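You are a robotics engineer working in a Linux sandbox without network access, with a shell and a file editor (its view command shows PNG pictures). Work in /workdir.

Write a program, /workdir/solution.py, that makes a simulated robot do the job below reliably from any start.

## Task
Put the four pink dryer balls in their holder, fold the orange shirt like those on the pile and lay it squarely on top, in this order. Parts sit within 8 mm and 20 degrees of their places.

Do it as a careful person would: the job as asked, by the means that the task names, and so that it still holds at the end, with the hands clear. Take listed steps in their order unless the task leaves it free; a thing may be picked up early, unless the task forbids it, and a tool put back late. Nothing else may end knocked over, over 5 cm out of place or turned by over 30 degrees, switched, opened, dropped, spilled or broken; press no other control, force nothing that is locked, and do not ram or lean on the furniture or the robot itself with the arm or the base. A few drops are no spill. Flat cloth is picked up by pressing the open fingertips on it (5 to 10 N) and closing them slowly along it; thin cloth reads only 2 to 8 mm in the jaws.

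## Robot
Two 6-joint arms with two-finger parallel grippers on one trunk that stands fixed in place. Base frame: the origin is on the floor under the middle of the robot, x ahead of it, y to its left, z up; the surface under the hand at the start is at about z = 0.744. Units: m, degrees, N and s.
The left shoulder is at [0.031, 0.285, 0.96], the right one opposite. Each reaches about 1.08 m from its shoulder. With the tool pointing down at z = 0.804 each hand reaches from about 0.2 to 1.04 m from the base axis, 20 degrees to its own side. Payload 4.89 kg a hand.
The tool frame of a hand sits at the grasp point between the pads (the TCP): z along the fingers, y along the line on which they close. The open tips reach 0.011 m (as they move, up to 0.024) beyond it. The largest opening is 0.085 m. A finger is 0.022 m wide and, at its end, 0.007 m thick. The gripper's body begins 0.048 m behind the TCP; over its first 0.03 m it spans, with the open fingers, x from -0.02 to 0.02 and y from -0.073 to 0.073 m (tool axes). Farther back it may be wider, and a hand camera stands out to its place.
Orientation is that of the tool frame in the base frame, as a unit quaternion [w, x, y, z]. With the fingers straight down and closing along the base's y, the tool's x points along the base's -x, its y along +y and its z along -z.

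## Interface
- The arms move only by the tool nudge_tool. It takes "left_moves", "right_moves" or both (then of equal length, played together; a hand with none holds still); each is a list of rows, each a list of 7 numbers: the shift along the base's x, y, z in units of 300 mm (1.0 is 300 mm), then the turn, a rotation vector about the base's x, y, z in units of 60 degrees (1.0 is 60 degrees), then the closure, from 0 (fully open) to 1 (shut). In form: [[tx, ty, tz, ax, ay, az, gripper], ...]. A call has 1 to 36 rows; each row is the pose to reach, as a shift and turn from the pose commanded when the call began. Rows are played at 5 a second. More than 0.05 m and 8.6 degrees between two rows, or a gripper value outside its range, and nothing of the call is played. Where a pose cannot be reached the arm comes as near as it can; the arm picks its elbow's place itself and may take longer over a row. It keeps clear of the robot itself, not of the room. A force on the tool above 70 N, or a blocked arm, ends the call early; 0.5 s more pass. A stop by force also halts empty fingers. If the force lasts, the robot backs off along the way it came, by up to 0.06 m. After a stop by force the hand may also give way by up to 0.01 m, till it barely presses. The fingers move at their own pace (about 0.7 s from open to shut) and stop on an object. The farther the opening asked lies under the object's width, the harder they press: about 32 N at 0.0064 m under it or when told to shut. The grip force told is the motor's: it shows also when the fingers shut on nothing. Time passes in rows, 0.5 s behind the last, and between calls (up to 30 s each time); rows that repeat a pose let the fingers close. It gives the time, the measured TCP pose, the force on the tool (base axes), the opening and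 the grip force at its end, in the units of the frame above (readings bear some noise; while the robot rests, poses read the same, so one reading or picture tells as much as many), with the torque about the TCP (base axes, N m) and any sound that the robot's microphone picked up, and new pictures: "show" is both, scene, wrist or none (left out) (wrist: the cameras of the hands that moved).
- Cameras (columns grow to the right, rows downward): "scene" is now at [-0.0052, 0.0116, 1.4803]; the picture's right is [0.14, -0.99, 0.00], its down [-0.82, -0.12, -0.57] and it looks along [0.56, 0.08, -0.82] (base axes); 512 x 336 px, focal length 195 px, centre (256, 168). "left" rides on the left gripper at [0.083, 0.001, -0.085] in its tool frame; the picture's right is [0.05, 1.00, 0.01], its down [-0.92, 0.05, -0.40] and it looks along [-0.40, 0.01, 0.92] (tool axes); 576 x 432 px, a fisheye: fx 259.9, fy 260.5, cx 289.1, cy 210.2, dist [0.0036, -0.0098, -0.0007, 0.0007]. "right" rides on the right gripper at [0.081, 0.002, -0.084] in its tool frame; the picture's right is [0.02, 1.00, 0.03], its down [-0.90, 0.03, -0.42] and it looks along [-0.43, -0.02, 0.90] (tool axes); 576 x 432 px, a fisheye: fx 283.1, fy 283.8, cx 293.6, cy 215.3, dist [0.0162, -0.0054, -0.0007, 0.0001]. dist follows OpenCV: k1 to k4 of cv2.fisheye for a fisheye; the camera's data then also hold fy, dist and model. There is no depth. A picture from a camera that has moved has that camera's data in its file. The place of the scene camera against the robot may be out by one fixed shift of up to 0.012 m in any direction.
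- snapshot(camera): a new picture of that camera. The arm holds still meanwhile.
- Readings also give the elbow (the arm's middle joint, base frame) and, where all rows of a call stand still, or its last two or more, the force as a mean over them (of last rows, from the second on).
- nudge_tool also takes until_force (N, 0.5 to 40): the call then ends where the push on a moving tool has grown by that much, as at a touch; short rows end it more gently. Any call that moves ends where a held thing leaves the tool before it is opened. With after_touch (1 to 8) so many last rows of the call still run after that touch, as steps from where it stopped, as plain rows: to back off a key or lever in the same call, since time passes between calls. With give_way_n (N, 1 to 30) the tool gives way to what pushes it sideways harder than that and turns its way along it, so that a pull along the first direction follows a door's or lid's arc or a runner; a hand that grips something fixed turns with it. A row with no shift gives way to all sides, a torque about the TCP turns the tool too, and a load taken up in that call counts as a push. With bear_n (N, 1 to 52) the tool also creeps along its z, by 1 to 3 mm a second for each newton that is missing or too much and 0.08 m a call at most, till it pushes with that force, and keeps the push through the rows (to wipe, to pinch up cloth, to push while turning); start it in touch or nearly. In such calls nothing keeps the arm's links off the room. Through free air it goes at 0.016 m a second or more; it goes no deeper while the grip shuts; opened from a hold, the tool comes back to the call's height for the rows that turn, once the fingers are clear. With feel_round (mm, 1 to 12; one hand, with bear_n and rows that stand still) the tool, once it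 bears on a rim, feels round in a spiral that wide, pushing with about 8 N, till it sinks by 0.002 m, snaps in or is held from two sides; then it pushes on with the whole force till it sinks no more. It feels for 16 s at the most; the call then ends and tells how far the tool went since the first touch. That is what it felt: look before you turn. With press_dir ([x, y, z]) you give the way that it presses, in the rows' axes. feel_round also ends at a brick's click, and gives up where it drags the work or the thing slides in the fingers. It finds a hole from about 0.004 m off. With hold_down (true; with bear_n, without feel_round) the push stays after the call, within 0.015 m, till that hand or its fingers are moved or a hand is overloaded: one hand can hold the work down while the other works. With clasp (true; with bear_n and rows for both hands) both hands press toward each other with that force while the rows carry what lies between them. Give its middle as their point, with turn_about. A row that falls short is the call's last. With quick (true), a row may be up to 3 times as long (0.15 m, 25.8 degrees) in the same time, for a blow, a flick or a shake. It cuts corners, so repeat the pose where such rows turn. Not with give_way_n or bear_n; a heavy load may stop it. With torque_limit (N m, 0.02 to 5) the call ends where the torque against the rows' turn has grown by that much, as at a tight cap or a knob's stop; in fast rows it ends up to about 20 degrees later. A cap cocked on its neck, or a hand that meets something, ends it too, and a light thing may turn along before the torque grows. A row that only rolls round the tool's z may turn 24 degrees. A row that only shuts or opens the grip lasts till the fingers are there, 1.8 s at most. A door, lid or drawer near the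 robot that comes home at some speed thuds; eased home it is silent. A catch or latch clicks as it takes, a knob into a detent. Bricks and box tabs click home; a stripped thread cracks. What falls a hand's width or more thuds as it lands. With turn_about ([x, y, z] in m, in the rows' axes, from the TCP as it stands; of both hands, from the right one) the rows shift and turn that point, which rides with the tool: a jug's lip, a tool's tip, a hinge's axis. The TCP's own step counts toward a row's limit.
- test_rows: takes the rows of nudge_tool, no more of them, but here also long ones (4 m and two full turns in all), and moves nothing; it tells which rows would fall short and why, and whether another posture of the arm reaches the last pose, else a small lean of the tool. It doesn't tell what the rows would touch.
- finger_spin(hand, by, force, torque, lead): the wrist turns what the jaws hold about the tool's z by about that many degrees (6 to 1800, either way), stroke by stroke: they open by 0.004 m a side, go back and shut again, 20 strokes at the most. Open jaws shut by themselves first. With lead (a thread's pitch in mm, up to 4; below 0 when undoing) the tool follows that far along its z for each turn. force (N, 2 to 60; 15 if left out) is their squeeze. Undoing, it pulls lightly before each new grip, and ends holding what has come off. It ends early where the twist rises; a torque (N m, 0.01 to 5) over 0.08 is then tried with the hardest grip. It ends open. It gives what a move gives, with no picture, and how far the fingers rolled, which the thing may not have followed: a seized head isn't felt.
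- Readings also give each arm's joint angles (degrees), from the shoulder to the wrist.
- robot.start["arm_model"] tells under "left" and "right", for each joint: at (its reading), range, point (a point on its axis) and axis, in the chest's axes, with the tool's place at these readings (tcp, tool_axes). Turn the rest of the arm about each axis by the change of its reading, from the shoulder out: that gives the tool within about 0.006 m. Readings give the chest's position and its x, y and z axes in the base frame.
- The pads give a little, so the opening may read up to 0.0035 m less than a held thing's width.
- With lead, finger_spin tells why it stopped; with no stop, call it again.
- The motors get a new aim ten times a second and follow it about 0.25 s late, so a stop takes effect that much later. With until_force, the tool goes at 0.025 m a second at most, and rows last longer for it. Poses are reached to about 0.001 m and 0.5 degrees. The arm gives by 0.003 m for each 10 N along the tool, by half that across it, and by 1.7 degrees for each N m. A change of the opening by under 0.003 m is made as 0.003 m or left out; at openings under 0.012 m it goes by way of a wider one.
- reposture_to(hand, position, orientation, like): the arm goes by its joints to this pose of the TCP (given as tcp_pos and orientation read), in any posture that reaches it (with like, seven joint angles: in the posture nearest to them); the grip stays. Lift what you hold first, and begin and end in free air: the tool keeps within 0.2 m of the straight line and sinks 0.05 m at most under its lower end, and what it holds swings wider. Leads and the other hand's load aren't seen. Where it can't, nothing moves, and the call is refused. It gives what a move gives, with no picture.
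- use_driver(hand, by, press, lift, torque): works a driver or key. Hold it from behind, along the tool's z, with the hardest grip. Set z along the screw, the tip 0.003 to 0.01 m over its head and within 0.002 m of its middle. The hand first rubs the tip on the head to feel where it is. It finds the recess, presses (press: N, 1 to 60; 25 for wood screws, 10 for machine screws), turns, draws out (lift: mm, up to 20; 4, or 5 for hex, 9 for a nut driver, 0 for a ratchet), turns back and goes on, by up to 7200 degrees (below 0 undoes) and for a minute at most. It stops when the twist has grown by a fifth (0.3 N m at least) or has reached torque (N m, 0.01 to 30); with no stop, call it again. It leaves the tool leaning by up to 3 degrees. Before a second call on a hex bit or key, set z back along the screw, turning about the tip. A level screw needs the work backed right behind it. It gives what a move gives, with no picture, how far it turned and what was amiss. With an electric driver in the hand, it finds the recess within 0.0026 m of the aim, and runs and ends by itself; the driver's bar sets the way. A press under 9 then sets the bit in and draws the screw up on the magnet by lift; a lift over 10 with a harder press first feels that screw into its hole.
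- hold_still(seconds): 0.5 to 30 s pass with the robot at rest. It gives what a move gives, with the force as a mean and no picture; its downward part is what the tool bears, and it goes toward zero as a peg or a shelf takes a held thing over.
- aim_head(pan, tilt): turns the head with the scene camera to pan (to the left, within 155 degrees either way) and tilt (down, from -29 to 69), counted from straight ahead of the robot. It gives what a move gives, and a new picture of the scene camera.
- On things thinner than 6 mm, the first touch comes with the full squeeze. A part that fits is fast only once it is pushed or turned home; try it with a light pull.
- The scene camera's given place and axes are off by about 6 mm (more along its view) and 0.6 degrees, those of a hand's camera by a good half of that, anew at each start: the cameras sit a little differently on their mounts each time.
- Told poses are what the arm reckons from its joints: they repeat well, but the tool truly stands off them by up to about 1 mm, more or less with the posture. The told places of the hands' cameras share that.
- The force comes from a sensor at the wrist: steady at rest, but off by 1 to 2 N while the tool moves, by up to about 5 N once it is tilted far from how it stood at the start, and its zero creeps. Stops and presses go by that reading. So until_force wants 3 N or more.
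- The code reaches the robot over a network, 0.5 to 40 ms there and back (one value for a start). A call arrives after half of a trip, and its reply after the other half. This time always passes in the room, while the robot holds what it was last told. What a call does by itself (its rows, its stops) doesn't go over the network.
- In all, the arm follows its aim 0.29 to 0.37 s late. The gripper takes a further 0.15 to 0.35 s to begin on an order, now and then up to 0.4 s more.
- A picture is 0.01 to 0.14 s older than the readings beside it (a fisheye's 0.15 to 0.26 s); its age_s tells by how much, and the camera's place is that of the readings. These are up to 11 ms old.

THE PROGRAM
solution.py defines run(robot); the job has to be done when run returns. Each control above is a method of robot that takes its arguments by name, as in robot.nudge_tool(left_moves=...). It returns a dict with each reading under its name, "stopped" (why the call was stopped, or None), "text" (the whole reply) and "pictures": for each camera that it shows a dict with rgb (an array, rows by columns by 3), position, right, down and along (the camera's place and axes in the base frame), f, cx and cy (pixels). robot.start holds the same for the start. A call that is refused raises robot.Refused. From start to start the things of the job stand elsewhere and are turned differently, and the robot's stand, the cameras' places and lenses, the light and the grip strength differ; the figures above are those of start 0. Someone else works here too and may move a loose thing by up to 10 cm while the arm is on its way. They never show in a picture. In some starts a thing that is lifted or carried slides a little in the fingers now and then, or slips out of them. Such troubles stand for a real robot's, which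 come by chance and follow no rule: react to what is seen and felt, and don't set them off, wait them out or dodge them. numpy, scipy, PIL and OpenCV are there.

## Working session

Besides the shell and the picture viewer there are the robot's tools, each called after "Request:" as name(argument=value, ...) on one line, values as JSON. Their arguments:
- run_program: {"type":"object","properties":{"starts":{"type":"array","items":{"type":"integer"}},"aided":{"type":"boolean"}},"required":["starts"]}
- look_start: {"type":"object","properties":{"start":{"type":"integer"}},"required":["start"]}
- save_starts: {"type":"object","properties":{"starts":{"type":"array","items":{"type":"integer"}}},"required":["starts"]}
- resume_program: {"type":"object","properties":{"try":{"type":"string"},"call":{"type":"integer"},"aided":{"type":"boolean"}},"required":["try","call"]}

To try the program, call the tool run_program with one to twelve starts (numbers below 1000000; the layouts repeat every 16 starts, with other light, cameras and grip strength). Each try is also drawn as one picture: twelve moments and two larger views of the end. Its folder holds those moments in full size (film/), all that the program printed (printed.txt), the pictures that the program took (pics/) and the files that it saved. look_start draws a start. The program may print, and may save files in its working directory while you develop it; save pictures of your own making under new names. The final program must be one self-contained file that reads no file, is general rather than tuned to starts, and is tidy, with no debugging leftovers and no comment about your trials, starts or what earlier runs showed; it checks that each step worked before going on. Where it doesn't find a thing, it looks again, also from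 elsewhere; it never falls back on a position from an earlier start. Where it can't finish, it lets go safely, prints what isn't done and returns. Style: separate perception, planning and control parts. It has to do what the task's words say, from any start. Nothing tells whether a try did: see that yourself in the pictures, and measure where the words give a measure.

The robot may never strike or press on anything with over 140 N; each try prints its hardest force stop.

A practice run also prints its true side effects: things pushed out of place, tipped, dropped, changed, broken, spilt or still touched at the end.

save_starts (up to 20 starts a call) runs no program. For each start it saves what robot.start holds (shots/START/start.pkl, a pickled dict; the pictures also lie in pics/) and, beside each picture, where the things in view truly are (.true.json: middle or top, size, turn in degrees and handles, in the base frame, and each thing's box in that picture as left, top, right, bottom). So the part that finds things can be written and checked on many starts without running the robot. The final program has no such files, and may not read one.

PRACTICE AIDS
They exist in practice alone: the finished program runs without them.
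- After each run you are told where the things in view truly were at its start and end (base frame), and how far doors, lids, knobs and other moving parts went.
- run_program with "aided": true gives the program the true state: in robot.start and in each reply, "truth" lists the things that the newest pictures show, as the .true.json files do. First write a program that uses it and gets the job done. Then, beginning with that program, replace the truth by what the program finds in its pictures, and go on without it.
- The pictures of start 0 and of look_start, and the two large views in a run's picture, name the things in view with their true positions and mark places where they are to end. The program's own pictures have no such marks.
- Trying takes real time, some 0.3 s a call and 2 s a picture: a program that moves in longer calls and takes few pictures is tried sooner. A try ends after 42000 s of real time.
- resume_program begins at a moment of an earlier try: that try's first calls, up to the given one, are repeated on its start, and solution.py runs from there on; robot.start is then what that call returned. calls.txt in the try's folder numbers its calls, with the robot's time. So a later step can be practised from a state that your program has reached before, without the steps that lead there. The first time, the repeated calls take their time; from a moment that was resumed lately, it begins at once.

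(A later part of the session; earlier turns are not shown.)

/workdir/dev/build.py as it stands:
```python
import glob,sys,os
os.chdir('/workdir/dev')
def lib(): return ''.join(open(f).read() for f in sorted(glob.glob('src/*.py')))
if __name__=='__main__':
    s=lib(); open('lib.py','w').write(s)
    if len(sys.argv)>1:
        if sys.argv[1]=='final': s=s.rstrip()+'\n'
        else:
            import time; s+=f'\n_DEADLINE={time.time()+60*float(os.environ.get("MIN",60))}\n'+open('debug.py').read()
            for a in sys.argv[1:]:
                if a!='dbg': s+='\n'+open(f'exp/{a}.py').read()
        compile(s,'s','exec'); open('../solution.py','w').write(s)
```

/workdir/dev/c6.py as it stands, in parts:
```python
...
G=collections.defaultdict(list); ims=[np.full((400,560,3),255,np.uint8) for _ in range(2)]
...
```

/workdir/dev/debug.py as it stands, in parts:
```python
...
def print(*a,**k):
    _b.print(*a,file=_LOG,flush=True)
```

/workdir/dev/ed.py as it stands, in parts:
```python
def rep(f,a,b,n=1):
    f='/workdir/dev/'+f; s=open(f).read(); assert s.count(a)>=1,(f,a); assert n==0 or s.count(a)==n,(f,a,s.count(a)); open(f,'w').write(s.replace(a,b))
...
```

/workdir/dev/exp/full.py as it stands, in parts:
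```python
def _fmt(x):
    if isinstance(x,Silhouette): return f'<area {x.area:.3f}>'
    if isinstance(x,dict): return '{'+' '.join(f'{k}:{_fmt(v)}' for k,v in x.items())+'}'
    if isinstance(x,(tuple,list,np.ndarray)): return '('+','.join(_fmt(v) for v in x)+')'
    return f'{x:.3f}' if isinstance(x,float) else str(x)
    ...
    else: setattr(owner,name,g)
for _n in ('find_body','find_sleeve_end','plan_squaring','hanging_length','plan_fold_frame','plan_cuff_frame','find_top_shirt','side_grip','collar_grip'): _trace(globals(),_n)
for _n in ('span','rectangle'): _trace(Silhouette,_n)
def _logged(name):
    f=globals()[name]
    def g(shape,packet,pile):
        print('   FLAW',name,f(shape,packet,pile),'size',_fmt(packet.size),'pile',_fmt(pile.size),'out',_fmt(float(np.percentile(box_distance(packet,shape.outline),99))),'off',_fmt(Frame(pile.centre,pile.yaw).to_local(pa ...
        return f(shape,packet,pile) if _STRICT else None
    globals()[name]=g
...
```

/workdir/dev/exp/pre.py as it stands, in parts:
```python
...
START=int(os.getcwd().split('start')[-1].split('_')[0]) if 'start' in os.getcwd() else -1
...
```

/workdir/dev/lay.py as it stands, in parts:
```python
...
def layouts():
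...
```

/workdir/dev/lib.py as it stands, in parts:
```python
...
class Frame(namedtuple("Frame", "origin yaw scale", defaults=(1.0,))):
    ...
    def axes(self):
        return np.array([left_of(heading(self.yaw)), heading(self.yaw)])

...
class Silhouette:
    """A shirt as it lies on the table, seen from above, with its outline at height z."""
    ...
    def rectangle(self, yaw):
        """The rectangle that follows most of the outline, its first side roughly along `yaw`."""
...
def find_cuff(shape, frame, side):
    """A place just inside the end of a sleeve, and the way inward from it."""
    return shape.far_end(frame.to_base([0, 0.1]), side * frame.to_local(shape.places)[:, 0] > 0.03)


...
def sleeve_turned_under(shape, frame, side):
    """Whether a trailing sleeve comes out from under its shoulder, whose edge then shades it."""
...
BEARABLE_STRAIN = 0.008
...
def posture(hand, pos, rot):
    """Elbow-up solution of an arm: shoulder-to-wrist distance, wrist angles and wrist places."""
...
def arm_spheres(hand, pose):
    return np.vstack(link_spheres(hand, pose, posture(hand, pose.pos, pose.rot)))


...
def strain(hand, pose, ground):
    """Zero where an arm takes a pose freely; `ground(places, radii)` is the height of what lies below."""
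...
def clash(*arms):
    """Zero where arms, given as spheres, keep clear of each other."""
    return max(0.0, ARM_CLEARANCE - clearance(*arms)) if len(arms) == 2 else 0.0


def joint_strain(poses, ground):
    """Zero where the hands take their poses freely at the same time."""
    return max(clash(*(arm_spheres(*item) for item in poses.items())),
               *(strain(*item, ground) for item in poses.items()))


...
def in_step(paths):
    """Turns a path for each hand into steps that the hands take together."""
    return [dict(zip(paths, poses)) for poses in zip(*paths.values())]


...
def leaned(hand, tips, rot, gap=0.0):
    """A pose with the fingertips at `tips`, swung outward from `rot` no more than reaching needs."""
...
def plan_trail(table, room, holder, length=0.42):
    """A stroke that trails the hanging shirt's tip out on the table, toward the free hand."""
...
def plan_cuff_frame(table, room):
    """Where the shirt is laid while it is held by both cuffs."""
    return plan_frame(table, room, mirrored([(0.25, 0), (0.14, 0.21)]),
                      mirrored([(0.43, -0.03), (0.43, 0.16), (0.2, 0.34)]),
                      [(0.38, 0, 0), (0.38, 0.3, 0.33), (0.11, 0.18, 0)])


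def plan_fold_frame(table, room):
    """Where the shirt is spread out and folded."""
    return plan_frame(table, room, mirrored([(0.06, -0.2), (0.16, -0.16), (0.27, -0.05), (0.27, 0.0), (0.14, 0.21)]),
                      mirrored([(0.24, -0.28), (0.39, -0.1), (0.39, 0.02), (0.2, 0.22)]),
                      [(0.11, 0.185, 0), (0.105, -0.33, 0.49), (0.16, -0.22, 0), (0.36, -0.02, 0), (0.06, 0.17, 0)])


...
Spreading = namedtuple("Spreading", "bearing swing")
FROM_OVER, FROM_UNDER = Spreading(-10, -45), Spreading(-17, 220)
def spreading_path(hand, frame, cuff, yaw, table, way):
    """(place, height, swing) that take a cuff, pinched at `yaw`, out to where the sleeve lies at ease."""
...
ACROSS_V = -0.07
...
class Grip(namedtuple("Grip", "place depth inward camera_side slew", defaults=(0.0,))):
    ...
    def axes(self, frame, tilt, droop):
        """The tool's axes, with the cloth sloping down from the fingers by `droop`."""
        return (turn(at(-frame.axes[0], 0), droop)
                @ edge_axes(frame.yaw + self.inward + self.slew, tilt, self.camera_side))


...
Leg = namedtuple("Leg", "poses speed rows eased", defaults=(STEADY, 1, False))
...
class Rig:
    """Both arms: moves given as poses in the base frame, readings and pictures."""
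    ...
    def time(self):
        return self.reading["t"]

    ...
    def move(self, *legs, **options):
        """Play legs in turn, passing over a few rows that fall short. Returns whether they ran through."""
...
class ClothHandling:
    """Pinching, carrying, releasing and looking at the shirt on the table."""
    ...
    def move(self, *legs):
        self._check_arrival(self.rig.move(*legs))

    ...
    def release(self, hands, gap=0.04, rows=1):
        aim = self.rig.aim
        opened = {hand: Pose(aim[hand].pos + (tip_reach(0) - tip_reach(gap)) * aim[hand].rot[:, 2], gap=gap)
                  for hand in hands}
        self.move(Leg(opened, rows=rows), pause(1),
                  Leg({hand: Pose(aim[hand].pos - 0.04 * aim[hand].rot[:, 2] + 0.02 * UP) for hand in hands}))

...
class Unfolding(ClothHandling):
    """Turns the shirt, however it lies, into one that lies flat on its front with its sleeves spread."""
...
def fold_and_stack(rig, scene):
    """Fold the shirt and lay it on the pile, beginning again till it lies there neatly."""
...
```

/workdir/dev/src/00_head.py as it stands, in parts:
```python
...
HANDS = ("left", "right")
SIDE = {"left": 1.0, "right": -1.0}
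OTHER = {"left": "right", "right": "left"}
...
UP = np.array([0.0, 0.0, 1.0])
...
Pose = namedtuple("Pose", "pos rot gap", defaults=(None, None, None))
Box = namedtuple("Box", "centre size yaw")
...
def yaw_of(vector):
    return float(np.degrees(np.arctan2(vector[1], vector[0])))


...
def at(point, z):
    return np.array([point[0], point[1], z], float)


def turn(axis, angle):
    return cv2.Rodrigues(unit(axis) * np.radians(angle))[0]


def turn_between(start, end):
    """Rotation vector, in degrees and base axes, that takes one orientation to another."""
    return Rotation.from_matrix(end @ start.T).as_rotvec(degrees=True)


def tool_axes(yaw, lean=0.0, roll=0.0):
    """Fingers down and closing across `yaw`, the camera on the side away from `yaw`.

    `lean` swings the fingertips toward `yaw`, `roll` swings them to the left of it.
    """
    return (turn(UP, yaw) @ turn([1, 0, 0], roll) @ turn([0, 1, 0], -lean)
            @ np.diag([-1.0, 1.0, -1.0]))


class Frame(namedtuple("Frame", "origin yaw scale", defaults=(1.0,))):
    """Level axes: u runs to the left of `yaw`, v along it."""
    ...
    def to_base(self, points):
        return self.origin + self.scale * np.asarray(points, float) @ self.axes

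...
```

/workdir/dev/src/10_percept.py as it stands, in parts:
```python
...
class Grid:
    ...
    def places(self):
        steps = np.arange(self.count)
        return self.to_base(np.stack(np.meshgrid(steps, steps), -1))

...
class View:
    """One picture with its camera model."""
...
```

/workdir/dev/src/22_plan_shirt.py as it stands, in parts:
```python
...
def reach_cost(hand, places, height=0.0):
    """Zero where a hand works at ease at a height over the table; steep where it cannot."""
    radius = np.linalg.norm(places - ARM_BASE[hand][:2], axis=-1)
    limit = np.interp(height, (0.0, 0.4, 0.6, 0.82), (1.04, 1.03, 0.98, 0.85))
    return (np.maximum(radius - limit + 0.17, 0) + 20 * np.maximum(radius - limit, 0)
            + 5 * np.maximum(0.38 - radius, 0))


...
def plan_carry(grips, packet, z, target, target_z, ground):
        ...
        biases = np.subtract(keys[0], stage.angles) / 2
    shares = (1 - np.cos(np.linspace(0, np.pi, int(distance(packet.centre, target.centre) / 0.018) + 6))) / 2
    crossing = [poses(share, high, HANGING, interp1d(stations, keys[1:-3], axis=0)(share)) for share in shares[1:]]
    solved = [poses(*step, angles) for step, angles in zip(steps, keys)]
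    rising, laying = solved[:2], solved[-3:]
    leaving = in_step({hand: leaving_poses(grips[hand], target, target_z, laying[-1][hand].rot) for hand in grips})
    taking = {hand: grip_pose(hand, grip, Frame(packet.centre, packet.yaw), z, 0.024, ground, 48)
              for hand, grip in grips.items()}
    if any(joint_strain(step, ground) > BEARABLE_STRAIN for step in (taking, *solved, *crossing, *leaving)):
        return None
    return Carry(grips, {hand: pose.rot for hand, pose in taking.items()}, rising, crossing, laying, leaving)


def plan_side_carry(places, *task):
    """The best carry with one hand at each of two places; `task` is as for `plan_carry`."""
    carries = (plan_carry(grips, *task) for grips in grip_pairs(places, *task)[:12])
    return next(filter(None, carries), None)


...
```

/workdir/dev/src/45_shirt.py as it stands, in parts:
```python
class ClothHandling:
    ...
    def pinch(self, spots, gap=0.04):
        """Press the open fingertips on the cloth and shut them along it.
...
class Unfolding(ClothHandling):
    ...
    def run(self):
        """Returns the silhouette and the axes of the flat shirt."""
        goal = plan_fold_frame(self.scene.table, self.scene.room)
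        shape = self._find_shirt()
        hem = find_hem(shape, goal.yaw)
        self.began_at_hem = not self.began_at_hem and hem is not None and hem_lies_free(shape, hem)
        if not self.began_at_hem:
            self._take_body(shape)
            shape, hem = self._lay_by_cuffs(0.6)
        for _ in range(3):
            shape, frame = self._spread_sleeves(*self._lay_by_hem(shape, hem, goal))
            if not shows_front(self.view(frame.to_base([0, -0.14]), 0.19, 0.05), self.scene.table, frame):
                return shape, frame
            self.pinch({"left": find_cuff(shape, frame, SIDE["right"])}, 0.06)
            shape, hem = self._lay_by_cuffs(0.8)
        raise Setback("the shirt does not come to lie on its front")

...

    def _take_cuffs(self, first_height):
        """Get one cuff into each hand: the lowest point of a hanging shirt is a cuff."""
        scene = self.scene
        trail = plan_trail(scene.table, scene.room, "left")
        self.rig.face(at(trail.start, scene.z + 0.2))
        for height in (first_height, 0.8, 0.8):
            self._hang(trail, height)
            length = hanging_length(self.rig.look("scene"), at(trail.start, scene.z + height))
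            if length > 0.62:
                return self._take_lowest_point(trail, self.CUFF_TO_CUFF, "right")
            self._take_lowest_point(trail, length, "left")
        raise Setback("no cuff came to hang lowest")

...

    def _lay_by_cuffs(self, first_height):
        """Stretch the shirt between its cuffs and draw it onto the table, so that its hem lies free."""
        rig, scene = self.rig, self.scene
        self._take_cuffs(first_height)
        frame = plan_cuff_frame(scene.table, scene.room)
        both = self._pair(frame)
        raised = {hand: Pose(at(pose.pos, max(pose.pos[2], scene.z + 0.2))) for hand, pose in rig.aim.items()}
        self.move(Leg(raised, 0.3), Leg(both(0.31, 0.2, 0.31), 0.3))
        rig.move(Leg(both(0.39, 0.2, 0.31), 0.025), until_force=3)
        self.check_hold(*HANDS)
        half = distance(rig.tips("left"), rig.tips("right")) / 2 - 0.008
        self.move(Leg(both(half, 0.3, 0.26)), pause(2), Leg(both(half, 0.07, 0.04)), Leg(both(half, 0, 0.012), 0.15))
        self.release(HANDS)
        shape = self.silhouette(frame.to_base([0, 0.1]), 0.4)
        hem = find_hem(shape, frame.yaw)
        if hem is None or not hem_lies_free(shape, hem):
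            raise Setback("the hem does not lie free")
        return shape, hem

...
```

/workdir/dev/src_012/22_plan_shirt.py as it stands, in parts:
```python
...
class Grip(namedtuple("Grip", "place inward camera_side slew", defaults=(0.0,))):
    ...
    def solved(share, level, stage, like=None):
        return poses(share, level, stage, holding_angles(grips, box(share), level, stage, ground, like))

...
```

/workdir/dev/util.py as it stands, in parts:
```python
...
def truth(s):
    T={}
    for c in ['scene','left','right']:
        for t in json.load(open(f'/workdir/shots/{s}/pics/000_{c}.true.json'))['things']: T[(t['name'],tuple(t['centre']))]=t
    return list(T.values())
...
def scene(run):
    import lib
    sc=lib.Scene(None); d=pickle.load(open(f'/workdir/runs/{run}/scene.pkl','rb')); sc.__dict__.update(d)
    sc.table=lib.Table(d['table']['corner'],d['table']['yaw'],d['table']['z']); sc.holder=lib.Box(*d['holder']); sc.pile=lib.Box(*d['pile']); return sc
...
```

```bash
cd /workdir/dev; cat > t7.py <<'E'
"kinematic dry run over the layouts, with the pictures of one good try moved along"
import sys,time,os; from util import *; import lib; from lib import *; from lay import layouts
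from scipy.spatial.transform import Rotation as R
A='012_start29'; ref=scene(A); fs=[f for f in pk(A) if int(os.path.basename(f)[1:4])>73]
def rec(key,i=0): return pv([f for f in fs if key in pv(f)['who']][i])['pic']
PIC={k:rec(*k) for k in [('_find_shirt',0),('_grab_heap',0),('_take_lowest',0),('_take_lowest',1),('silhouette<_lay_by_cuffs',0),('_flat',0),('_flat',1),('view<run',0),('silhouette<run',0),('silhouette<run',1),('packet',0)]}
def frames(sc):
    t=plan_trail(sc.table,sc.room,'left'); return dict(trail=Frame(t.start,yaw_of(t.end-t.start)),cuff=plan_cuff_frame(sc.table,sc.room),fold=plan_fold_frame(sc.table,sc.room))
RF=frames(ref); v=View(PIC['_find_shirt',0]); RF['heap']=Frame(Silhouette(v,ref.table,v.pos[:2],ref.z).places.mean(0),0)
v=View(PIC['packet',0]); b=Silhouette(v,ref.table,v.pos[:2],ref.z+.014).rectangle(RF['fold'].yaw); RF['box']=Frame(b.centre,b.yaw)
def moved(key,name,dz=0):
    p=dict(PIC[key]); a,b=RF[name],NF[name]; T=turn(UP,b.yaw-a.yaw)
    p['position']=T@(np.array(p['position'])-at(a.origin,ref.z))+at(b.origin,sc.z+dz)
    for k in('right','down','along'): p[k]=T@p[k]
    return p
def who():
    fr=sys._getframe(2); w=[]
    while fr: w.append(fr.f_code.co_name); fr=fr.f_back
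    return [x for x in w if x not in('_play','move','travel','look','<listcomp>')]
class Mock:
    def __init__(s): s.p={h:[np.array([.45,.5*SIDE[h],1.1]),tool_axes(0),.085] for h in HANDS}; s.t=0; s.start=s.read(); s.n={}
    def read(s):
        d={'t':s.t,'stopped':None,'text':'','pictures':{}}
        for h,(p,r,g) in s.p.items():
            q=R.from_matrix(r).as_quat(); d[h+'_tcp_pos']=list(p); d[h+'_orientation']=[q[3],*q[:3]]; d[h+'_finger_gap']=max(g,0.004)
        return d
    def nudge_tool(s,**k):
        p0={h:list(v) for h,v in s.p.items()}; hs=[h for h in HANDS if h+'_moves' in k]; n=len(k[hs[0]+'_moves']); worst={}
        for i in range(n):
            for h in hs:
                row=k[h+'_moves'][i]; s.p[h]=[p0[h][0]+0.3*np.array(row[:3]),R.from_rotvec(60*np.array(row[3:6]),degrees=True).as_matrix()@p0[h][1],(1-row[6])*.085]
                e=strain(h,Pose(*s.p[h]),sc.ground)
                if e>max(.012,worst.get(h,(0,))[0]): worst[h]=(round(float(e),3),i,n,s.p[h][0].round(2).tolist(),np.round(posture(h,*s.p[h][:2])[:4],2).tolist())
            e=clash(*(arm_spheres(h,Pose(*s.p[h])) for h in HANDS))
            if e>max(.01,worst.get('X',(0,))[0]): worst['X']=(round(float(e),3),i,n)
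        if worst: print('    ','<'.join(who()[:2]),worst)
        s.t+=n*.2+.5; return s.read()
    def count(s,k): s.n[k]=s.n.get(k,-1)+1; return s.n[k]
    def snapshot(s,camera):
        w=who(); NF['heap']=Frame(sc.heap,0)
        if '_find_shirt' in w: p=moved(('_find_shirt',0),'heap')
        elif '_grab_heap' in w: p=moved(('_grab_heap',0),'heap')
        elif '_take_lowest_point' in w: p=moved(('_take_lowest',min(s.count('low'),1)),'trail')
        elif '_flat_shirt' in w: p=moved(('_flat',int('_spread_sleeves' in w)),'fold')
        elif 'silhouette' in w: p=moved(('silhouette<_lay_by_cuffs',0),'cuff') if '_lay_by_cuffs' in w else moved(('silhouette<run',min(s.count('st'),1)),'fold')
        elif 'packet' in w: p=moved(('packet',0),'box',NF['dz'])
        else: p=moved(('view<run',0),'fold')
        return {'pictures':{camera:p}}
    def aim_head(s,**k): d=s.read(); d['pictures']={'scene':PIC['_find_shirt',0]}; return d
_pk=ClothHandling.packet
def packet(self,near,level=0.): NF['box']=Frame(near.centre,near.yaw); NF['dz']=level; return _pk(self,near,level)
ClothHandling.packet=packet
lib.find_top_shirt=lambda *a:sc.pile; lib.hanging_length=lambda *a:.45 if m.count('hang')==0 else .7
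lib.fold_flaw=lib.stack_flaw=lambda *a:None; lib.shows_front=lambda *a:m.count('fr')==0; lib.sleeve_turned_under=lambda *a:m.count('un')<2; lib.PATIENCE=1
for s,sc in layouts().items():
    if sys.argv[1:] and str(s) not in sys.argv[1:]: continue
    sc.pile=sc.pile._replace(yaw=sc.pile.yaw+3.5); sc.heap=np.array([t for t in truth(s) if 'orange' in t['name']][0]['centre'][:2])
    NF=frames(sc); m=Mock(); rig=sc.rig=Rig(m); t0=time.time(); print(s)
    try: fold_and_stack(rig,sc)
    except Stuck as e: print('   STUCK',e)
E
time python3 t7.py
```

```text
0
     view<packet {'left': (0.018, 0, 16, [0.88, 0.16, 0.89], [0.82, 51.93, -40.71, -140.78])}
1
     pinch<run {'left': (0.145, 20, 25, [0.72, -0.56, 0.76], [0.95, 134.92, 0.0, -0.0])}
     _hang<_take_cuffs {'left': (0.098, 0, 14, [0.7, -0.53, 0.84], [0.9, 132.58, 0.05, -0.31])}
2
     view<packet {'left': (0.012, 0, 16, [0.92, 0.23, 0.89], [0.81, 62.16, -43.14, -147.53])}
3
     _fold_in_half<run {'left': (0.015, 3, 4, [0.88, 0.32, 0.81], [0.82, 51.69, -35.73, -123.32])}
     view<packet {'left': (0.024, 0, 14, [0.88, 0.32, 0.88], [0.83, 45.47, -35.73, -123.32])}
4
5
     pinch<_lay_by_hem {'right': (0.012, 9, 19, [0.82, 0.08, 0.88], [0.81, 83.62, 0.0, 33.57])}
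     pinch<_lay_by_hem {'right': (0.012, 9, 19, [0.82, 0.08, 0.88], [0.81, 83.62, -0.0, 33.57])}
6
     _carry<run {'X': (0.024, 13, 31)}
7
     _fold_in_half<run {'left': (0.014, 3, 4, [0.91, 0.23, 0.82], [0.82, 60.22, -40.83, -141.08])}
     view<packet {'left': (0.024, 0, 16, [0.91, 0.23, 0.89], [0.83, 52.31, -40.83, -141.08])}
     _carry<run {'right': (0.015, 6, 20, [0.44, -0.35, 0.95], [0.18, 151.12, 27.62, 28.33])}
8
9
10
11
     pinch<_fold_hem_corner {'left': (0.014, 2, 12, [0.94, 0.13, 0.89], [0.82, 86.28, -1.49, 17.35])}
12
13
14
     view<packet {'left': (0.014, 0, 16, [0.94, 0.25, 0.9], [0.82, 63.77, -45.78, -146.55])}
15
     _lay_by_hem<run {'X': (0.01, 1, 21)}
     _lay_by_hem<run {'X': (0.01, 1, 21)}
     view<packet {'left': (0.02, 0, 15, [0.89, 0.49, 0.89], [0.82, 46.81, -37.19, -126.01])}
     scoop<_carry {'right': (0.019, 11, 12, [0.83, 0.29, 0.78], [0.8, 154.28, 10.22, 44.02])}
     scoop<_carry {'right': (0.021, 1, 2, [0.83, 0.29, 0.78], [0.8, 153.9, 10.22, 44.03])}
     scoop<_carry {'right': (0.023, 1, 2, [0.83, 0.3, 0.77], [0.8, 152.57, 10.15, 44.09])}
     scoop<_carry {'right': (0.023, 0, 2, [0.83, 0.3, 0.77], [0.8, 152.57, 10.15, 44.09])}
     _carry<run {'right': (0.021, 0, 17, [0.83, 0.3, 0.78], [0.8, 153.69, 11.83, 44.74])}
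real	1m31.748s
user	1m30.835s
sys	0m1.559s
```

```bash
cd /workdir/dev; cat > /tmp/e5.py <<'E'
import sys; sys.path.insert(0,'/workdir/dev')
from ed import *
rep('src/00_head.py','def tool_axes(','''def halfway(a, b):
    angles = turn_between(a.rot, b.rot)
    return Pose((a.pos + b.pos) / 2, turn(angles, np.linalg.norm(angles) / 2) @ a.rot)


def tool_axes(''')
f='src/22_plan_shirt.py'
rep(f,'''    if any(joint_strain(step, ground) > BEARABLE_STRAIN for step in (taking, *solved, *crossing, *leaving)):
''','''    between = [{hand: halfway(a[hand], b[hand]) for hand in grips} for a, b in zip(solved, solved[1:])]
    if any(joint_strain(step, ground) > BEARABLE_STRAIN for step in (taking, *solved, *between, *crossing, *leaving)):
''')
f='src/45_shirt.py'
rep(f,'''            self.pinch({"left": find_cuff(shape, frame, SIDE["right"])}, 0.06)
            shape, hem = self._lay_by_cuffs(0.8)
''','''            cuffs = {hand: find_cuff(shape, frame, -SIDE[hand]) for hand in HANDS}
            hand = "left" if reach_cost("left", cuffs["left"][0]) < 0.17 else "right"
            self.pinch({hand: cuffs[hand]}, 0.06)
            shape, hem = self._lay_by_cuffs(hand, 0.8)
''')
rep(f,'self._lay_by_cuffs(0.6)','self._lay_by_cuffs("left", 0.6)')
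rep(f,'def _lay_by_cuffs(self, first_height)','def _lay_by_cuffs(self, holder, first_height)')
rep(f,'self._take_cuffs(first_height)','self._take_cuffs(holder, first_height)')
rep(f,'def _take_cuffs(self, first_height)','def _take_cuffs(self, holder, first_height)')
rep(f,'plan_trail(scene.table, scene.room, "left")','plan_trail(scene.table, scene.room, holder)')
rep(f,'self.CUFF_TO_CUFF, "right")','self.CUFF_TO_CUFF, OTHER[holder])'); rep(f,'(trail, length, "left")','(trail, length, holder)')
rep('exp/full.py',"'plan_squaring',","'sleeve_turned_under','shows_front','find_neckline',"); rep('exp/full.py',"'side_grip',","")
rep('exp/full.py',"def _logged(name):","""_pc=plan_carry
def plan_carry(*a):
    c=_pc(*a)
    if c: print('   > carry',_fmt(c.grips),[[np.degrees(np.arcsin(np.abs(p.rot[2,1::-1]))).round().tolist() for p in st.values()] for st in c.laying])
    return c
def _logged(name):""")
E
python3 /tmp/e5.py; python3 build.py; python3 t7.py 1 6 7 12 0
cat > t18.py <<'E'
import time,cv2,sys; from lay import *; import lib
rng=np.random.default_rng(1)
for s,sc in layouts().items():
    if str(s) not in sys.argv[1:]: continue
    T=sc.table; G=plan_fold_frame(T,sc.room); P=sc.pile; out=[]
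    for k in range(6):
        sc.pile=Box(P.centre+rng.normal(0,.008,2),P.size,P.yaw+3.5+rng.normal(0,2))
        pk_=Box(G.to_base([0,.107])+rng.normal(0,.01,2),np.array([.17,.176]),G.yaw+rng.normal(0,3)); w=rng.uniform(.045,.06)
        c=plan_side_carry({h:(SIDE[h]*w,.047) for h in HANDS},pk_,sc.z,sc.pile,sc.z+.072,sc.ground); out.append(c and [int(g.slew) for g in c.grips.values()])
    print(s,out)
E
python3 t18.py 0 4 6 7 8 12
```

```text
0
     view<packet {'left': (0.018, 0, 16, [0.88, 0.16, 0.89], [0.82, 51.93, -40.71, -140.78])}
1
6
7
     _fold_in_half<run {'left': (0.014, 3, 4, [0.91, 0.23, 0.82], [0.82, 60.22, -40.83, -141.08])}
     view<packet {'left': (0.024, 0, 16, [0.91, 0.23, 0.89], [0.83, 52.31, -40.83, -141.08])}
12
0 [[0, -20], [0, -20], [0, -20], [0, -20], [0, 20], [20, -20]]
4 [[60, 0], [60, 0], [60, 0], [60, 0], [60, 0], [60, 0]]
6 [[-20, 0], [40, 0], [20, 0], [40, 0], [-20, 0], [-20, 0]]
7 [[0, 0], [0, 20], [0, 0], [20, 0], [20, 0], [0, 20]]
8 [[0, 0], [0, 0], [0, 20], [0, 0], [0, 0], [0, 0]]
12 [[0, 0], [0, 0], [0, 0], [0, 0], [0, 0], [0, 0]]
```

```bash
cd /workdir/dev; cat > exp/b14.py <<'E'
_STRICT=False
if START in (35,38,44,47): FROM_OVER=Spreading(-10,10)
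if START in (34,37,39,46):
    FROM_OVER=Spreading(-10,-90)
    def _swing_out(self, shape, frame, cuffs):
        ways = {hand: FROM_UNDER if sleeve_turned_under(shape, frame, SIDE[hand]) else FROM_OVER for hand in cuffs}
        self.pinch({hand: (*cuffs[hand], -SIDE[hand] * ways[hand].swing) for hand in cuffs})
        paths = {hand: [leaned(hand, at(p, self.scene.z + max(h,.008)), turn(at(frame.axes[1],0), -SIDE[hand]*l) @ tool_axes(self.yaws[hand] + s)) for (p,h,s),l in zip(spreading_path(
            hand, frame, cuffs[hand][0], self.yaws[hand], self.scene.table, ways[hand]),(0,10,30,35,35))] for hand in cuffs}
        self.move(*[Leg(poses, 0.18) for poses in in_step(paths)])
        self.release(cuffs, 0.02, 2)
    Unfolding._swing_out=_swing_out
if START in (36,39,41,47): ACROSS_V=-0.09
E
python3 - <<'E'
import sys; sys.path.insert(0,'/workdir/dev')
from lib import *
print((turn([1,0,0],-35)@tool_axes(0))[:,2])
E
MIN=82 python3 build.py pre full b14; cp -r src src_014
```

```text
[ 0.         -0.57357644 -0.81915204]
```

Request:
run_program(starts=[32,33,34,35,36,37,38,39,41,44,46,47], aided=true)

```text
start 32: the program crashed; ended at 315 s after 150 calls; force stops 0; side effects: tot shirt is still touched; picture: runs/014_start32/film.png
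truly, at the start (base frame, m): ball holder middle [0.684, -0.283, 0.757], turned -80.0 degrees; dryer ball middle [0.582, -0.088, 0.768], turned -127.0 degrees; dryer ball middle [0.403, -0.246, 0.768], turned 171.0 degrees; dryer ball middle [0.496, 0.024, 0.768], turned -160.0 degrees; dryer ball middle [0.658, -0.06, 0.768], turned -97.0 degrees; orange toddler shirt middle [0.428, 0.218, 0.768], its own corners (two of the hem, then the upper outer ends) [[0.349, 0.179, 0.746], [0.334, 0.252, 0.747], [0.42, 0.305, 0.747], [0.494, 0.202, 0.745]], the middle of its top edge [0.468, 0.296, 0.76], 20% lying open; folded toddler shirt middle [0.486, -0.468, 0.804]; folded toddler shirt middle [0.491, -0.464, 0.78]; folded toddler shirt middle [0.483, -0.464, 0.756]
truly, at the end (base frame, m): ball holder middle [0.684, -0.283, 0.757], turned -80.0 degrees; dryer ball middle [0.708, -0.253, 0.772], turned 178.0 degrees; dryer ball middle [0.652, -0.263, 0.772], turned 138.0 degrees; dryer ball middle [0.661, -0.318, 0.772], turned 134.0 degrees; dryer ball middle [0.717, -0.309, 0.772], turned -152.0 degrees; orange toddler shirt middle [0.398, -0.392, 0.937], its own corners (two of the hem, then the upper outer ends) [[0.428, -0.384, 0.968], [0.374, -0.424, 0.954], [0.389, -0.434, 0.967], [0.433, -0.372, 0.968]], the middle of its top edge [0.448, -0.431, 0.978], 14% lying open; folded toddler shirt middle [0.486, -0.468, 0.804]; folded toddler shirt middle [0.491, -0.464, 0.78]; folded toddler shirt middle [0.483, -0.464, 0.756]
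development deadline

start 33: the program crashed; ended at 326 s after 154 calls; force stops 0; side effects: tot shirt is still touched; picture: runs/014_start33/film.png
truly, at the start (base frame, m): ball holder middle [0.713, -0.719, 0.749], turned 107.0 degrees; dryer ball middle [0.573, -0.56, 0.761], turned -115.0 degrees; dryer ball middle [0.373, -0.556, 0.761], turned 138.0 degrees; dryer ball middle [0.481, -0.599, 0.761], turned -22.0 degrees; dryer ball middle [0.409, -0.36, 0.761], turned -51.0 degrees; orange toddler shirt middle [0.709, -0.17, 0.76], its own corners (two of the hem, then the upper outer ends) [[0.644, -0.11, 0.738], [0.707, -0.07, 0.739], [0.787, -0.132, 0.739], [0.717, -0.237, 0.738]], the middle of its top edge [0.796, -0.181, 0.752], 20% lying open; folded toddler shirt middle [0.274, -0.743, 0.796]; folded toddler shirt middle [0.28, -0.741, 0.772]; folded toddler shirt middle [0.271, -0.739, 0.748]
truly, at the end (base frame, m): ball holder middle [0.713, -0.719, 0.749], turned 107.0 degrees; dryer ball middle [0.692, -0.755, 0.765], turned -177.0 degrees; dryer ball middle [0.679, -0.702, 0.765], turned -69.0 degrees; orange toddler shirt middle [0.853, -0.173, 0.757], its own corners (two of the hem, then the upper outer ends) [[0.805, -0.149, 0.757], [0.868, -0.204, 0.743], [0.906, -0.207, 0.743], [0.891, -0.15, 0.749]], the middle of its top edge [0.945, -0.174, 0.752], 18% lying open
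development deadline

start 34: the program crashed; ended at 304 s after 142 calls; force stops 0; side effects: tot shirt is still touched; picture: runs/014_start34/film.png
truly, at the start (base frame, m): ball holder middle [0.86, -0.274, 0.749], turned -161.0 degrees; dryer ball middle [0.685, 0.015, 0.761], turned -179.0 degrees; dryer ball middle [0.662, -0.165, 0.761], turned -22.0 degrees; dryer ball middle [0.843, -0.018, 0.761], turned -44.0 degrees; dryer ball middle [0.54, -0.084, 0.761], turned 67.0 degrees; orange toddler shirt middle [0.598, 0.26, 0.759], its own corners (two of the hem, then the upper outer ends) [[0.54, 0.194, 0.737], [0.498, 0.256, 0.738], [0.558, 0.337, 0.738], [0.665, 0.27, 0.737]], the middle of its top edge [0.606, 0.348, 0.751], 20% lying open; folded toddler shirt middle [0.634, -0.407, 0.795]; folded toddler shirt middle [0.635, -0.401, 0.771]; folded toddler shirt middle [0.629, -0.408, 0.747]
truly, at the end (base frame, m): ball holder middle [0.861, -0.274, 0.749], turned -161.0 degrees; dryer ball middle [0.844, -0.31, 0.765], turned 132.0 degrees; dryer ball middle [0.903, -0.295, 0.765], turned -56.0 degrees; dryer ball middle [0.879, -0.236, 0.765], turned -83.0 degrees; dryer ball middle [0.819, -0.253, 0.765], turned 26.0 degrees; orange toddler shirt middle [0.688, 0.131, 0.927], its own corners (two of the hem, then the upper outer ends) [[0.711, 0.155, 0.941], [0.699, 0.092, 0.925], [0.705, 0.075, 0.97], [0.718, 0.147, 0.956]], the middle of its top edge [0.748, 0.11, 0.97], 14% lying open
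development deadline

start 35: the program crashed; ended at 303 s after 145 calls; force stops 0; side effects: tot shirt is still touched; picture: runs/014_start35/film.png
truly, at the start (base frame, m): ball holder middle [0.83, -0.195, 0.745], turned 117.0 degrees; dryer ball middle [0.606, 0.072, 0.757], turned 41.0 degrees; dryer ball middle [0.518, 0.143, 0.757], turned -152.0 degrees; dryer ball middle [0.754, -0.04, 0.757], turned 53.0 degrees; dryer ball middle [0.46, -0.062, 0.757], turned -132.0 degrees; orange toddler shirt middle [0.44, 0.441, 0.755], its own corners (two of the hem, then the upper outer ends) [[0.357, 0.41, 0.734], [0.349, 0.484, 0.735], [0.441, 0.528, 0.734], [0.503, 0.418, 0.733]], the middle of its top edge [0.488, 0.514, 0.747], 20% lying open; folded toddler shirt middle [0.558, -0.23, 0.792]; folded toddler shirt middle [0.564, -0.228, 0.767]; folded toddler shirt middle [0.555, -0.226, 0.744]
truly, at the end (base frame, m): ball holder middle [0.831, -0.195, 0.745], turned 117.0 degrees; dryer ball middle [0.846, -0.152, 0.761], turned 7.0 degrees; dryer ball middle [0.792, -0.177, 0.762], turned 153.0 degrees; dryer ball middle [0.87, -0.205, 0.761], turned 16.0 degrees; dryer ball middle [0.82, -0.233, 0.761], turned -152.0 degrees; orange toddler shirt middle [0.545, -0.216, 0.821], its own corners (two of the hem, then the upper outer ends) [[0.578, -0.216, 0.811], [0.532, -0.241, 0.808], [0.533, -0.258, 0.813], [0.58, -0.237, 0.815]], the middle of its top edge [0.599, -0.282, 0.811], 18% lying open; folded toddler shirt middle [0.558, -0.231, 0.791]; folded toddler shirt middle [0.564, -0.228, 0.767]; folded toddler shirt middle [0.555, -0.226, 0.744]; dryer sheets box middle [1.073, -0.281, 0.771], turned -123.0 degrees
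development deadline

start 36: the program crashed; ended at 307 s after 140 calls; force stops 0; side effects: none; picture: runs/014_start36/film.png
truly, at the start (base frame, m): ball holder middle [0.969, -0.306, 0.761], turned -117.0 degrees; dryer ball middle [0.683, -0.09, 0.773], turned -77.0 degrees; dryer ball middle [0.778, -0.166, 0.773], turned -97.0 degrees; dryer ball middle [0.918, -0.033, 0.773], turned 178.0 degrees; dryer ball middle [0.773, -0.071, 0.773], turned -17.0 degrees; orange toddler shirt middle [0.711, 0.249, 0.771], its own corners (two of the hem, then the upper outer ends) [[0.622, 0.24, 0.75], [0.634, 0.314, 0.751], [0.733, 0.333, 0.751], [0.766, 0.21, 0.749]], the middle of its top edge [0.776, 0.307, 0.764], 20% lying open; folded toddler shirt middle [0.669, -0.382, 0.808]; folded toddler shirt middle [0.674, -0.379, 0.783]; folded toddler shirt middle [0.666, -0.378, 0.76]
truly, at the end (base frame, m): ball holder middle [0.969, -0.306, 0.761], turned -117.0 degrees; dryer ball middle [0.925, -0.32, 0.777], turned -81.0 degrees; dryer ball middle [0.979, -0.343, 0.777], turned 169.0 degrees; dryer ball middle [0.96, -0.264, 0.777], turned -15.0 degrees; orange toddler shirt middle [0.796, 0.058, 0.768], its own corners (two of the hem, then the upper outer ends) [[0.839, 0.072, 0.754], [0.801, 0.093, 0.767], [0.814, -0.022, 0.764], [0.867, 0.086, 0.758]], the middle of its top edge [0.879, 0.013, 0.756], 20% lying open; folded toddler shirt middle [0.674, -0.379, 0.783]; folded toddler shirt middle [0.669, -0.382, 0.808]; folded toddler shirt middle [0.666, -0.378, 0.76]
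development deadline

start 37: the program crashed; ended at 312 s after 147 calls; force stops 0; side effects: tot shirt is still touched; picture: runs/014_start37/film.png
truly, at the start (base frame, m): ball holder middle [0.926, -0.492, 0.743], turned -158.0 degrees; dryer ball middle [0.711, -0.198, 0.754], turned -11.0 degrees; dryer ball middle [0.836, -0.13, 0.754], turned 171.0 degrees; dryer ball middle [0.78, -0.228, 0.754], turned 66.0 degrees; dryer ball middle [0.625, -0.197, 0.754], turned -25.0 degrees; orange toddler shirt middle [0.743, 0.158, 0.754], its own corners (two of the hem, then the upper outer ends) [[0.658, 0.182, 0.732], [0.696, 0.246, 0.733], [0.795, 0.227, 0.733], [0.781, 0.102, 0.731]], the middle of its top edge [0.825, 0.188, 0.746], 20% lying open; folded toddler shirt middle [0.66, -0.368, 0.79]; folded toddler shirt middle [0.662, -0.362, 0.766]; folded toddler shirt middle [0.656, -0.368, 0.742]
truly, at the end (base frame, m): ball holder middle [0.926, -0.492, 0.743], turned -158.0 degrees; dryer ball middle [0.943, -0.45, 0.758], turned -68.0 degrees; dryer ball middle [0.908, -0.525, 0.758], turned 145.0 degrees; dryer ball middle [0.964, -0.504, 0.758], turned 26.0 degrees; dryer ball middle [0.886, -0.478, 0.758], turned -101.0 degrees; orange toddler shirt middle [0.764, 0.103, 0.923], its own corners (two of the hem, then the upper outer ends) [[0.792, 0.126, 0.915], [0.749, 0.064, 0.921], [0.776, 0.065, 0.965], [0.79, 0.13, 0.964]], the middle of its top edge [0.817, 0.092, 0.962], 14% lying open
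development deadline

start 38: the program crashed; ended at 321 s after 151 calls; force stops 0; side effects: tot shirt is still touched; picture: runs/014_start38/film.png
truly, at the start (base frame, m): ball holder middle [0.731, -0.235, 0.751], turned -97.0 degrees; dryer ball middle [0.556, -0.114, 0.762], turned 97.0 degrees; dryer ball middle [0.586, -0.024, 0.762], turned 163.0 degrees; dryer ball middle [0.488, -0.012, 0.762], turned -6.0 degrees; dryer ball middle [0.347, -0.155, 0.762], turned -15.0 degrees; orange toddler shirt middle [0.373, 0.31, 0.762], its own corners (two of the hem, then the upper outer ends) [[0.292, 0.274, 0.741], [0.281, 0.348, 0.742], [0.369, 0.397, 0.741], [0.438, 0.29, 0.74]], the middle of its top edge [0.417, 0.385, 0.755], 20% lying open; folded toddler shirt middle [0.394, -0.337, 0.799]; folded toddler shirt middle [0.393, -0.331, 0.774]; folded toddler shirt middle [0.39, -0.339, 0.751]; dryer sheets box middle [0.907, -0.478, 0.78], turned -105.0 degrees
truly, at the end (base frame, m): ball holder middle [0.731, -0.235, 0.751], turned -97.0 degrees; dryer ball middle [0.763, -0.212, 0.766], turned 86.0 degrees; dryer ball middle [0.755, -0.268, 0.766], turned 170.0 degrees; dryer ball middle [0.711, -0.205, 0.766], turned 0.0 degrees; dryer ball middle [0.699, -0.256, 0.766], turned -40.0 degrees; orange toddler shirt middle [0.76, 0.132, 0.759], its own corners (two of the hem, then the upper outer ends) [[0.784, 0.185, 0.757], [0.722, 0.104, 0.757], [0.779, 0.078, 0.752], [0.802, 0.126, 0.752]], the middle of its top edge [0.839, 0.093, 0.761], 18% lying open
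development deadline

start 39: the program crashed; ended at 334 s after 157 calls; force stops 0; side effects: tot shirt is still touched; picture: runs/014_start39/film.png
truly, at the start (base frame, m): ball holder middle [0.724, -0.264, 0.756], turned -169.0 degrees; dryer ball middle [0.691, -0.062, 0.767], turned -5.0 degrees; dryer ball middle [0.638, 0.041, 0.767], turned 153.0 degrees; dryer ball middle [0.571, -0.085, 0.767], turned -133.0 degrees; dryer ball middle [0.392, -0.091, 0.767], turned 54.0 degrees; orange toddler shirt middle [0.468, 0.377, 0.766], its own corners (two of the hem, then the upper outer ends) [[0.398, 0.323, 0.745], [0.369, 0.392, 0.746], [0.444, 0.46, 0.745], [0.536, 0.373, 0.744]], the middle of its top edge [0.493, 0.461, 0.758], 20% lying open; folded toddler shirt middle [0.517, -0.346, 0.803]; folded toddler shirt middle [0.523, -0.343, 0.778]; folded toddler shirt middle [0.514, -0.342, 0.755]
truly, at the end (base frame, m): ball holder middle [0.724, -0.264, 0.756], turned -169.0 degrees; dryer ball middle [0.743, -0.227, 0.771], turned -40.0 degrees; dryer ball middle [0.69, -0.243, 0.771], turned 99.0 degrees; dryer ball middle [0.757, -0.289, 0.771], turned 175.0 degrees; dryer ball middle [0.698, -0.296, 0.771], turned -2.0 degrees; orange toddler shirt middle [0.743, 0.146, 0.761], its own corners (two of the hem, then the upper outer ends) [[0.799, 0.144, 0.749], [0.755, 0.122, 0.75], [0.757, 0.086, 0.748], [0.81, 0.148, 0.754]], the middle of its top edge [0.811, 0.107, 0.753], 20% lying open
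development deadline

start 41: the program crashed; ended at 328 s after 149 calls; force stops 0; side effects: tot pile is still touched; tot shirt is still touched; picture: runs/014_start41/film.png
truly, at the start (base frame, m): ball holder middle [0.987, -0.341, 0.756], turned 78.0 degrees; dryer ball middle [0.868, -0.101, 0.767], turned -90.0 degrees; dryer ball middle [0.759, -0.166, 0.767], turned -80.0 degrees; dryer ball middle [0.668, -0.097, 0.767], turned -71.0 degrees; dryer ball middle [0.716, -0.216, 0.767], turned -53.0 degrees; orange toddler shirt middle [0.776, 0.304, 0.767], its own corners (two of the hem, then the upper outer ends) [[0.688, 0.315, 0.745], [0.716, 0.384, 0.746], [0.817, 0.381, 0.746], [0.821, 0.255, 0.744]], the middle of its top edge [0.853, 0.346, 0.759], 20% lying open; folded toddler shirt middle [0.62, -0.429, 0.803]; folded toddler shirt middle [0.62, -0.423, 0.779]; folded toddler shirt middle [0.616, -0.43, 0.755]
truly, at the end (base frame, m): ball holder middle [0.988, -0.34, 0.756], turned 78.0 degrees; dryer ball middle [1.025, -0.316, 0.771], turned -75.0 degrees; dryer ball middle [1.006, -0.371, 0.771], turned -80.0 degrees; dryer ball middle [0.951, -0.359, 0.771], turned -52.0 degrees; dryer ball middle [0.963, -0.306, 0.772], turned -25.0 degrees; orange toddler shirt middle [0.834, 0.016, 0.764], its own corners (two of the hem, then the upper outer ends) [[0.869, 0.065, 0.754], [0.825, 0.011, 0.748], [0.862, -0.06, 0.756], [0.899, 0.006, 0.768]], the middle of its top edge [0.917, -0.023, 0.757], 19% lying open; folded toddler shirt middle [0.62, -0.423, 0.779]; folded toddler shirt middle [0.62, -0.429, 0.803]; folded toddler shirt middle [0.616, -0.43, 0.755]
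development deadline

start 44: the program crashed; ended at 329 s after 160 calls; force stops 0; side effects: tot shirt is still touched; picture: runs/014_start44/film.png
truly, at the start (base frame, m): ball holder middle [0.984, -0.162, 0.749], turned 96.0 degrees; dryer ball middle [0.754, 0.08, 0.76], turned 12.0 degrees; dryer ball middle [0.699, 0.207, 0.76], turned 135.0 degrees; dryer ball middle [0.923, 0.145, 0.76], turned -153.0 degrees; dryer ball middle [0.835, -0.022, 0.76], turned -110.0 degrees; orange toddler shirt middle [0.621, 0.353, 0.759], its own corners (two of the hem, then the upper outer ends) [[0.534, 0.336, 0.738], [0.539, 0.411, 0.739], [0.636, 0.439, 0.738], [0.68, 0.32, 0.737]], the middle of its top edge [0.681, 0.417, 0.751], 20% lying open; folded toddler shirt middle [0.806, -0.315, 0.796]; folded toddler shirt middle [0.8, -0.314, 0.771]; folded toddler shirt middle [0.806, -0.32, 0.747]
truly, at the end (base frame, m): ball holder middle [0.984, -0.162, 0.749], turned 96.0 degrees; dryer ball middle [0.949, -0.132, 0.765], turned 34.0 degrees; dryer ball middle [0.959, -0.195, 0.764], turned 139.0 degrees; dryer ball middle [1.019, -0.185, 0.765], turned -145.0 degrees; dryer ball middle [1.007, -0.126, 0.765], turned -80.0 degrees; orange toddler shirt middle [0.716, 0.167, 0.929], its own corners (two of the hem, then the upper outer ends) [[0.733, 0.202, 0.917], [0.709, 0.15, 0.9], [0.727, 0.133, 0.953], [0.736, 0.193, 0.958]], the middle of its top edge [0.774, 0.161, 0.961], 13% lying open
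development deadline

start 46: the program crashed; ended at 314 s after 143 calls; force stops 0; side effects: tot shirt is still touched; picture: runs/014_start46/film.png
truly, at the start (base frame, m): ball holder middle [1.002, -0.317, 0.761], turned 11.0 degrees; dryer ball middle [0.698, 0.083, 0.774], turned 153.0 degrees; dryer ball middle [0.735, -0.006, 0.774], turned -158.0 degrees; dryer ball middle [0.844, -0.123, 0.774], turned -133.0 degrees; dryer ball middle [0.651, -0.164, 0.774], turned 37.0 degrees; orange toddler shirt middle [0.707, 0.339, 0.771], its own corners (two of the hem, then the upper outer ends) [[0.618, 0.342, 0.749], [0.64, 0.414, 0.75], [0.741, 0.419, 0.75], [0.756, 0.293, 0.748]], the middle of its top edge [0.779, 0.388, 0.763], 20% lying open; folded toddler shirt middle [0.678, -0.338, 0.807]; folded toddler shirt middle [0.682, -0.334, 0.783]; folded toddler shirt middle [0.674, -0.335, 0.759]
truly, at the end (base frame, m): ball holder middle [1.002, -0.317, 0.761], turned 11.0 degrees; dryer ball middle [0.969, -0.295, 0.778], turned 96.0 degrees; dryer ball middle [0.981, -0.35, 0.778], turned -165.0 degrees; dryer ball middle [1.042, -0.341, 0.778], turned -163.0 degrees; orange toddler shirt middle [0.782, 0.06, 0.769], its own corners (two of the hem, then the upper outer ends) [[0.814, 0.084, 0.753], [0.745, 0.051, 0.781], [0.8, -0.015, 0.763], [0.847, 0.067, 0.756]], the middle of its top edge [0.874, 0.021, 0.76], 20% lying open; folded toddler shirt middle [0.682, -0.334, 0.783]; folded toddler shirt middle [0.674, -0.335, 0.759]; folded toddler shirt middle [0.678, -0.338, 0.807]
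development deadline

start 47: the program crashed; ended at 355 s after 166 calls; force stops 0; side effects: tot shirt is still touched; picture: runs/014_start47/film.png
truly, at the start (base frame, m): ball holder middle [0.976, -0.068, 0.751], turned -109.0 degrees; dryer ball middle [0.911, 0.183, 0.763], turned -149.0 degrees; dryer ball middle [0.774, 0.227, 0.763], turned -154.0 degrees; dryer ball middle [0.806, 0.098, 0.763], turned -76.0 degrees; dryer ball middle [0.643, 0.293, 0.763], turned 5.0 degrees; orange toddler shirt middle [0.621, 0.543, 0.76], its own corners (two of the hem, then the upper outer ends) [[0.536, 0.52, 0.739], [0.535, 0.595, 0.74], [0.63, 0.629, 0.739], [0.682, 0.514, 0.738]], the middle of its top edge [0.677, 0.611, 0.753], 20% lying open; folded toddler shirt middle [0.643, -0.087, 0.797]; folded toddler shirt middle [0.648, -0.083, 0.772]; folded toddler shirt middle [0.64, -0.084, 0.749]
truly, at the end (base frame, m): ball holder middle [0.976, -0.068, 0.751], turned -109.0 degrees; dryer ball middle [0.989, -0.109, 0.769], turned -168.0 degrees; dryer ball middle [0.931, -0.086, 0.768], turned -168.0 degrees; dryer ball middle [1.015, -0.053, 0.768], turned -80.0 degrees; dryer ball middle [0.952, -0.032, 0.768], turned -25.0 degrees; orange toddler shirt middle [0.798, 0.317, 0.755], its own corners (two of the hem, then the upper outer ends) [[0.845, 0.335, 0.742], [0.77, 0.288, 0.749], [0.821, 0.243, 0.754], [0.86, 0.346, 0.745]], the middle of its top edge [0.885, 0.28, 0.751], 20% lying open; folded toddler shirt middle [0.648, -0.083, 0.772]; folded toddler shirt middle [0.64, -0.084, 0.749]; folded toddler shirt middle [0.643, -0.087, 0.797]
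development deadline
```

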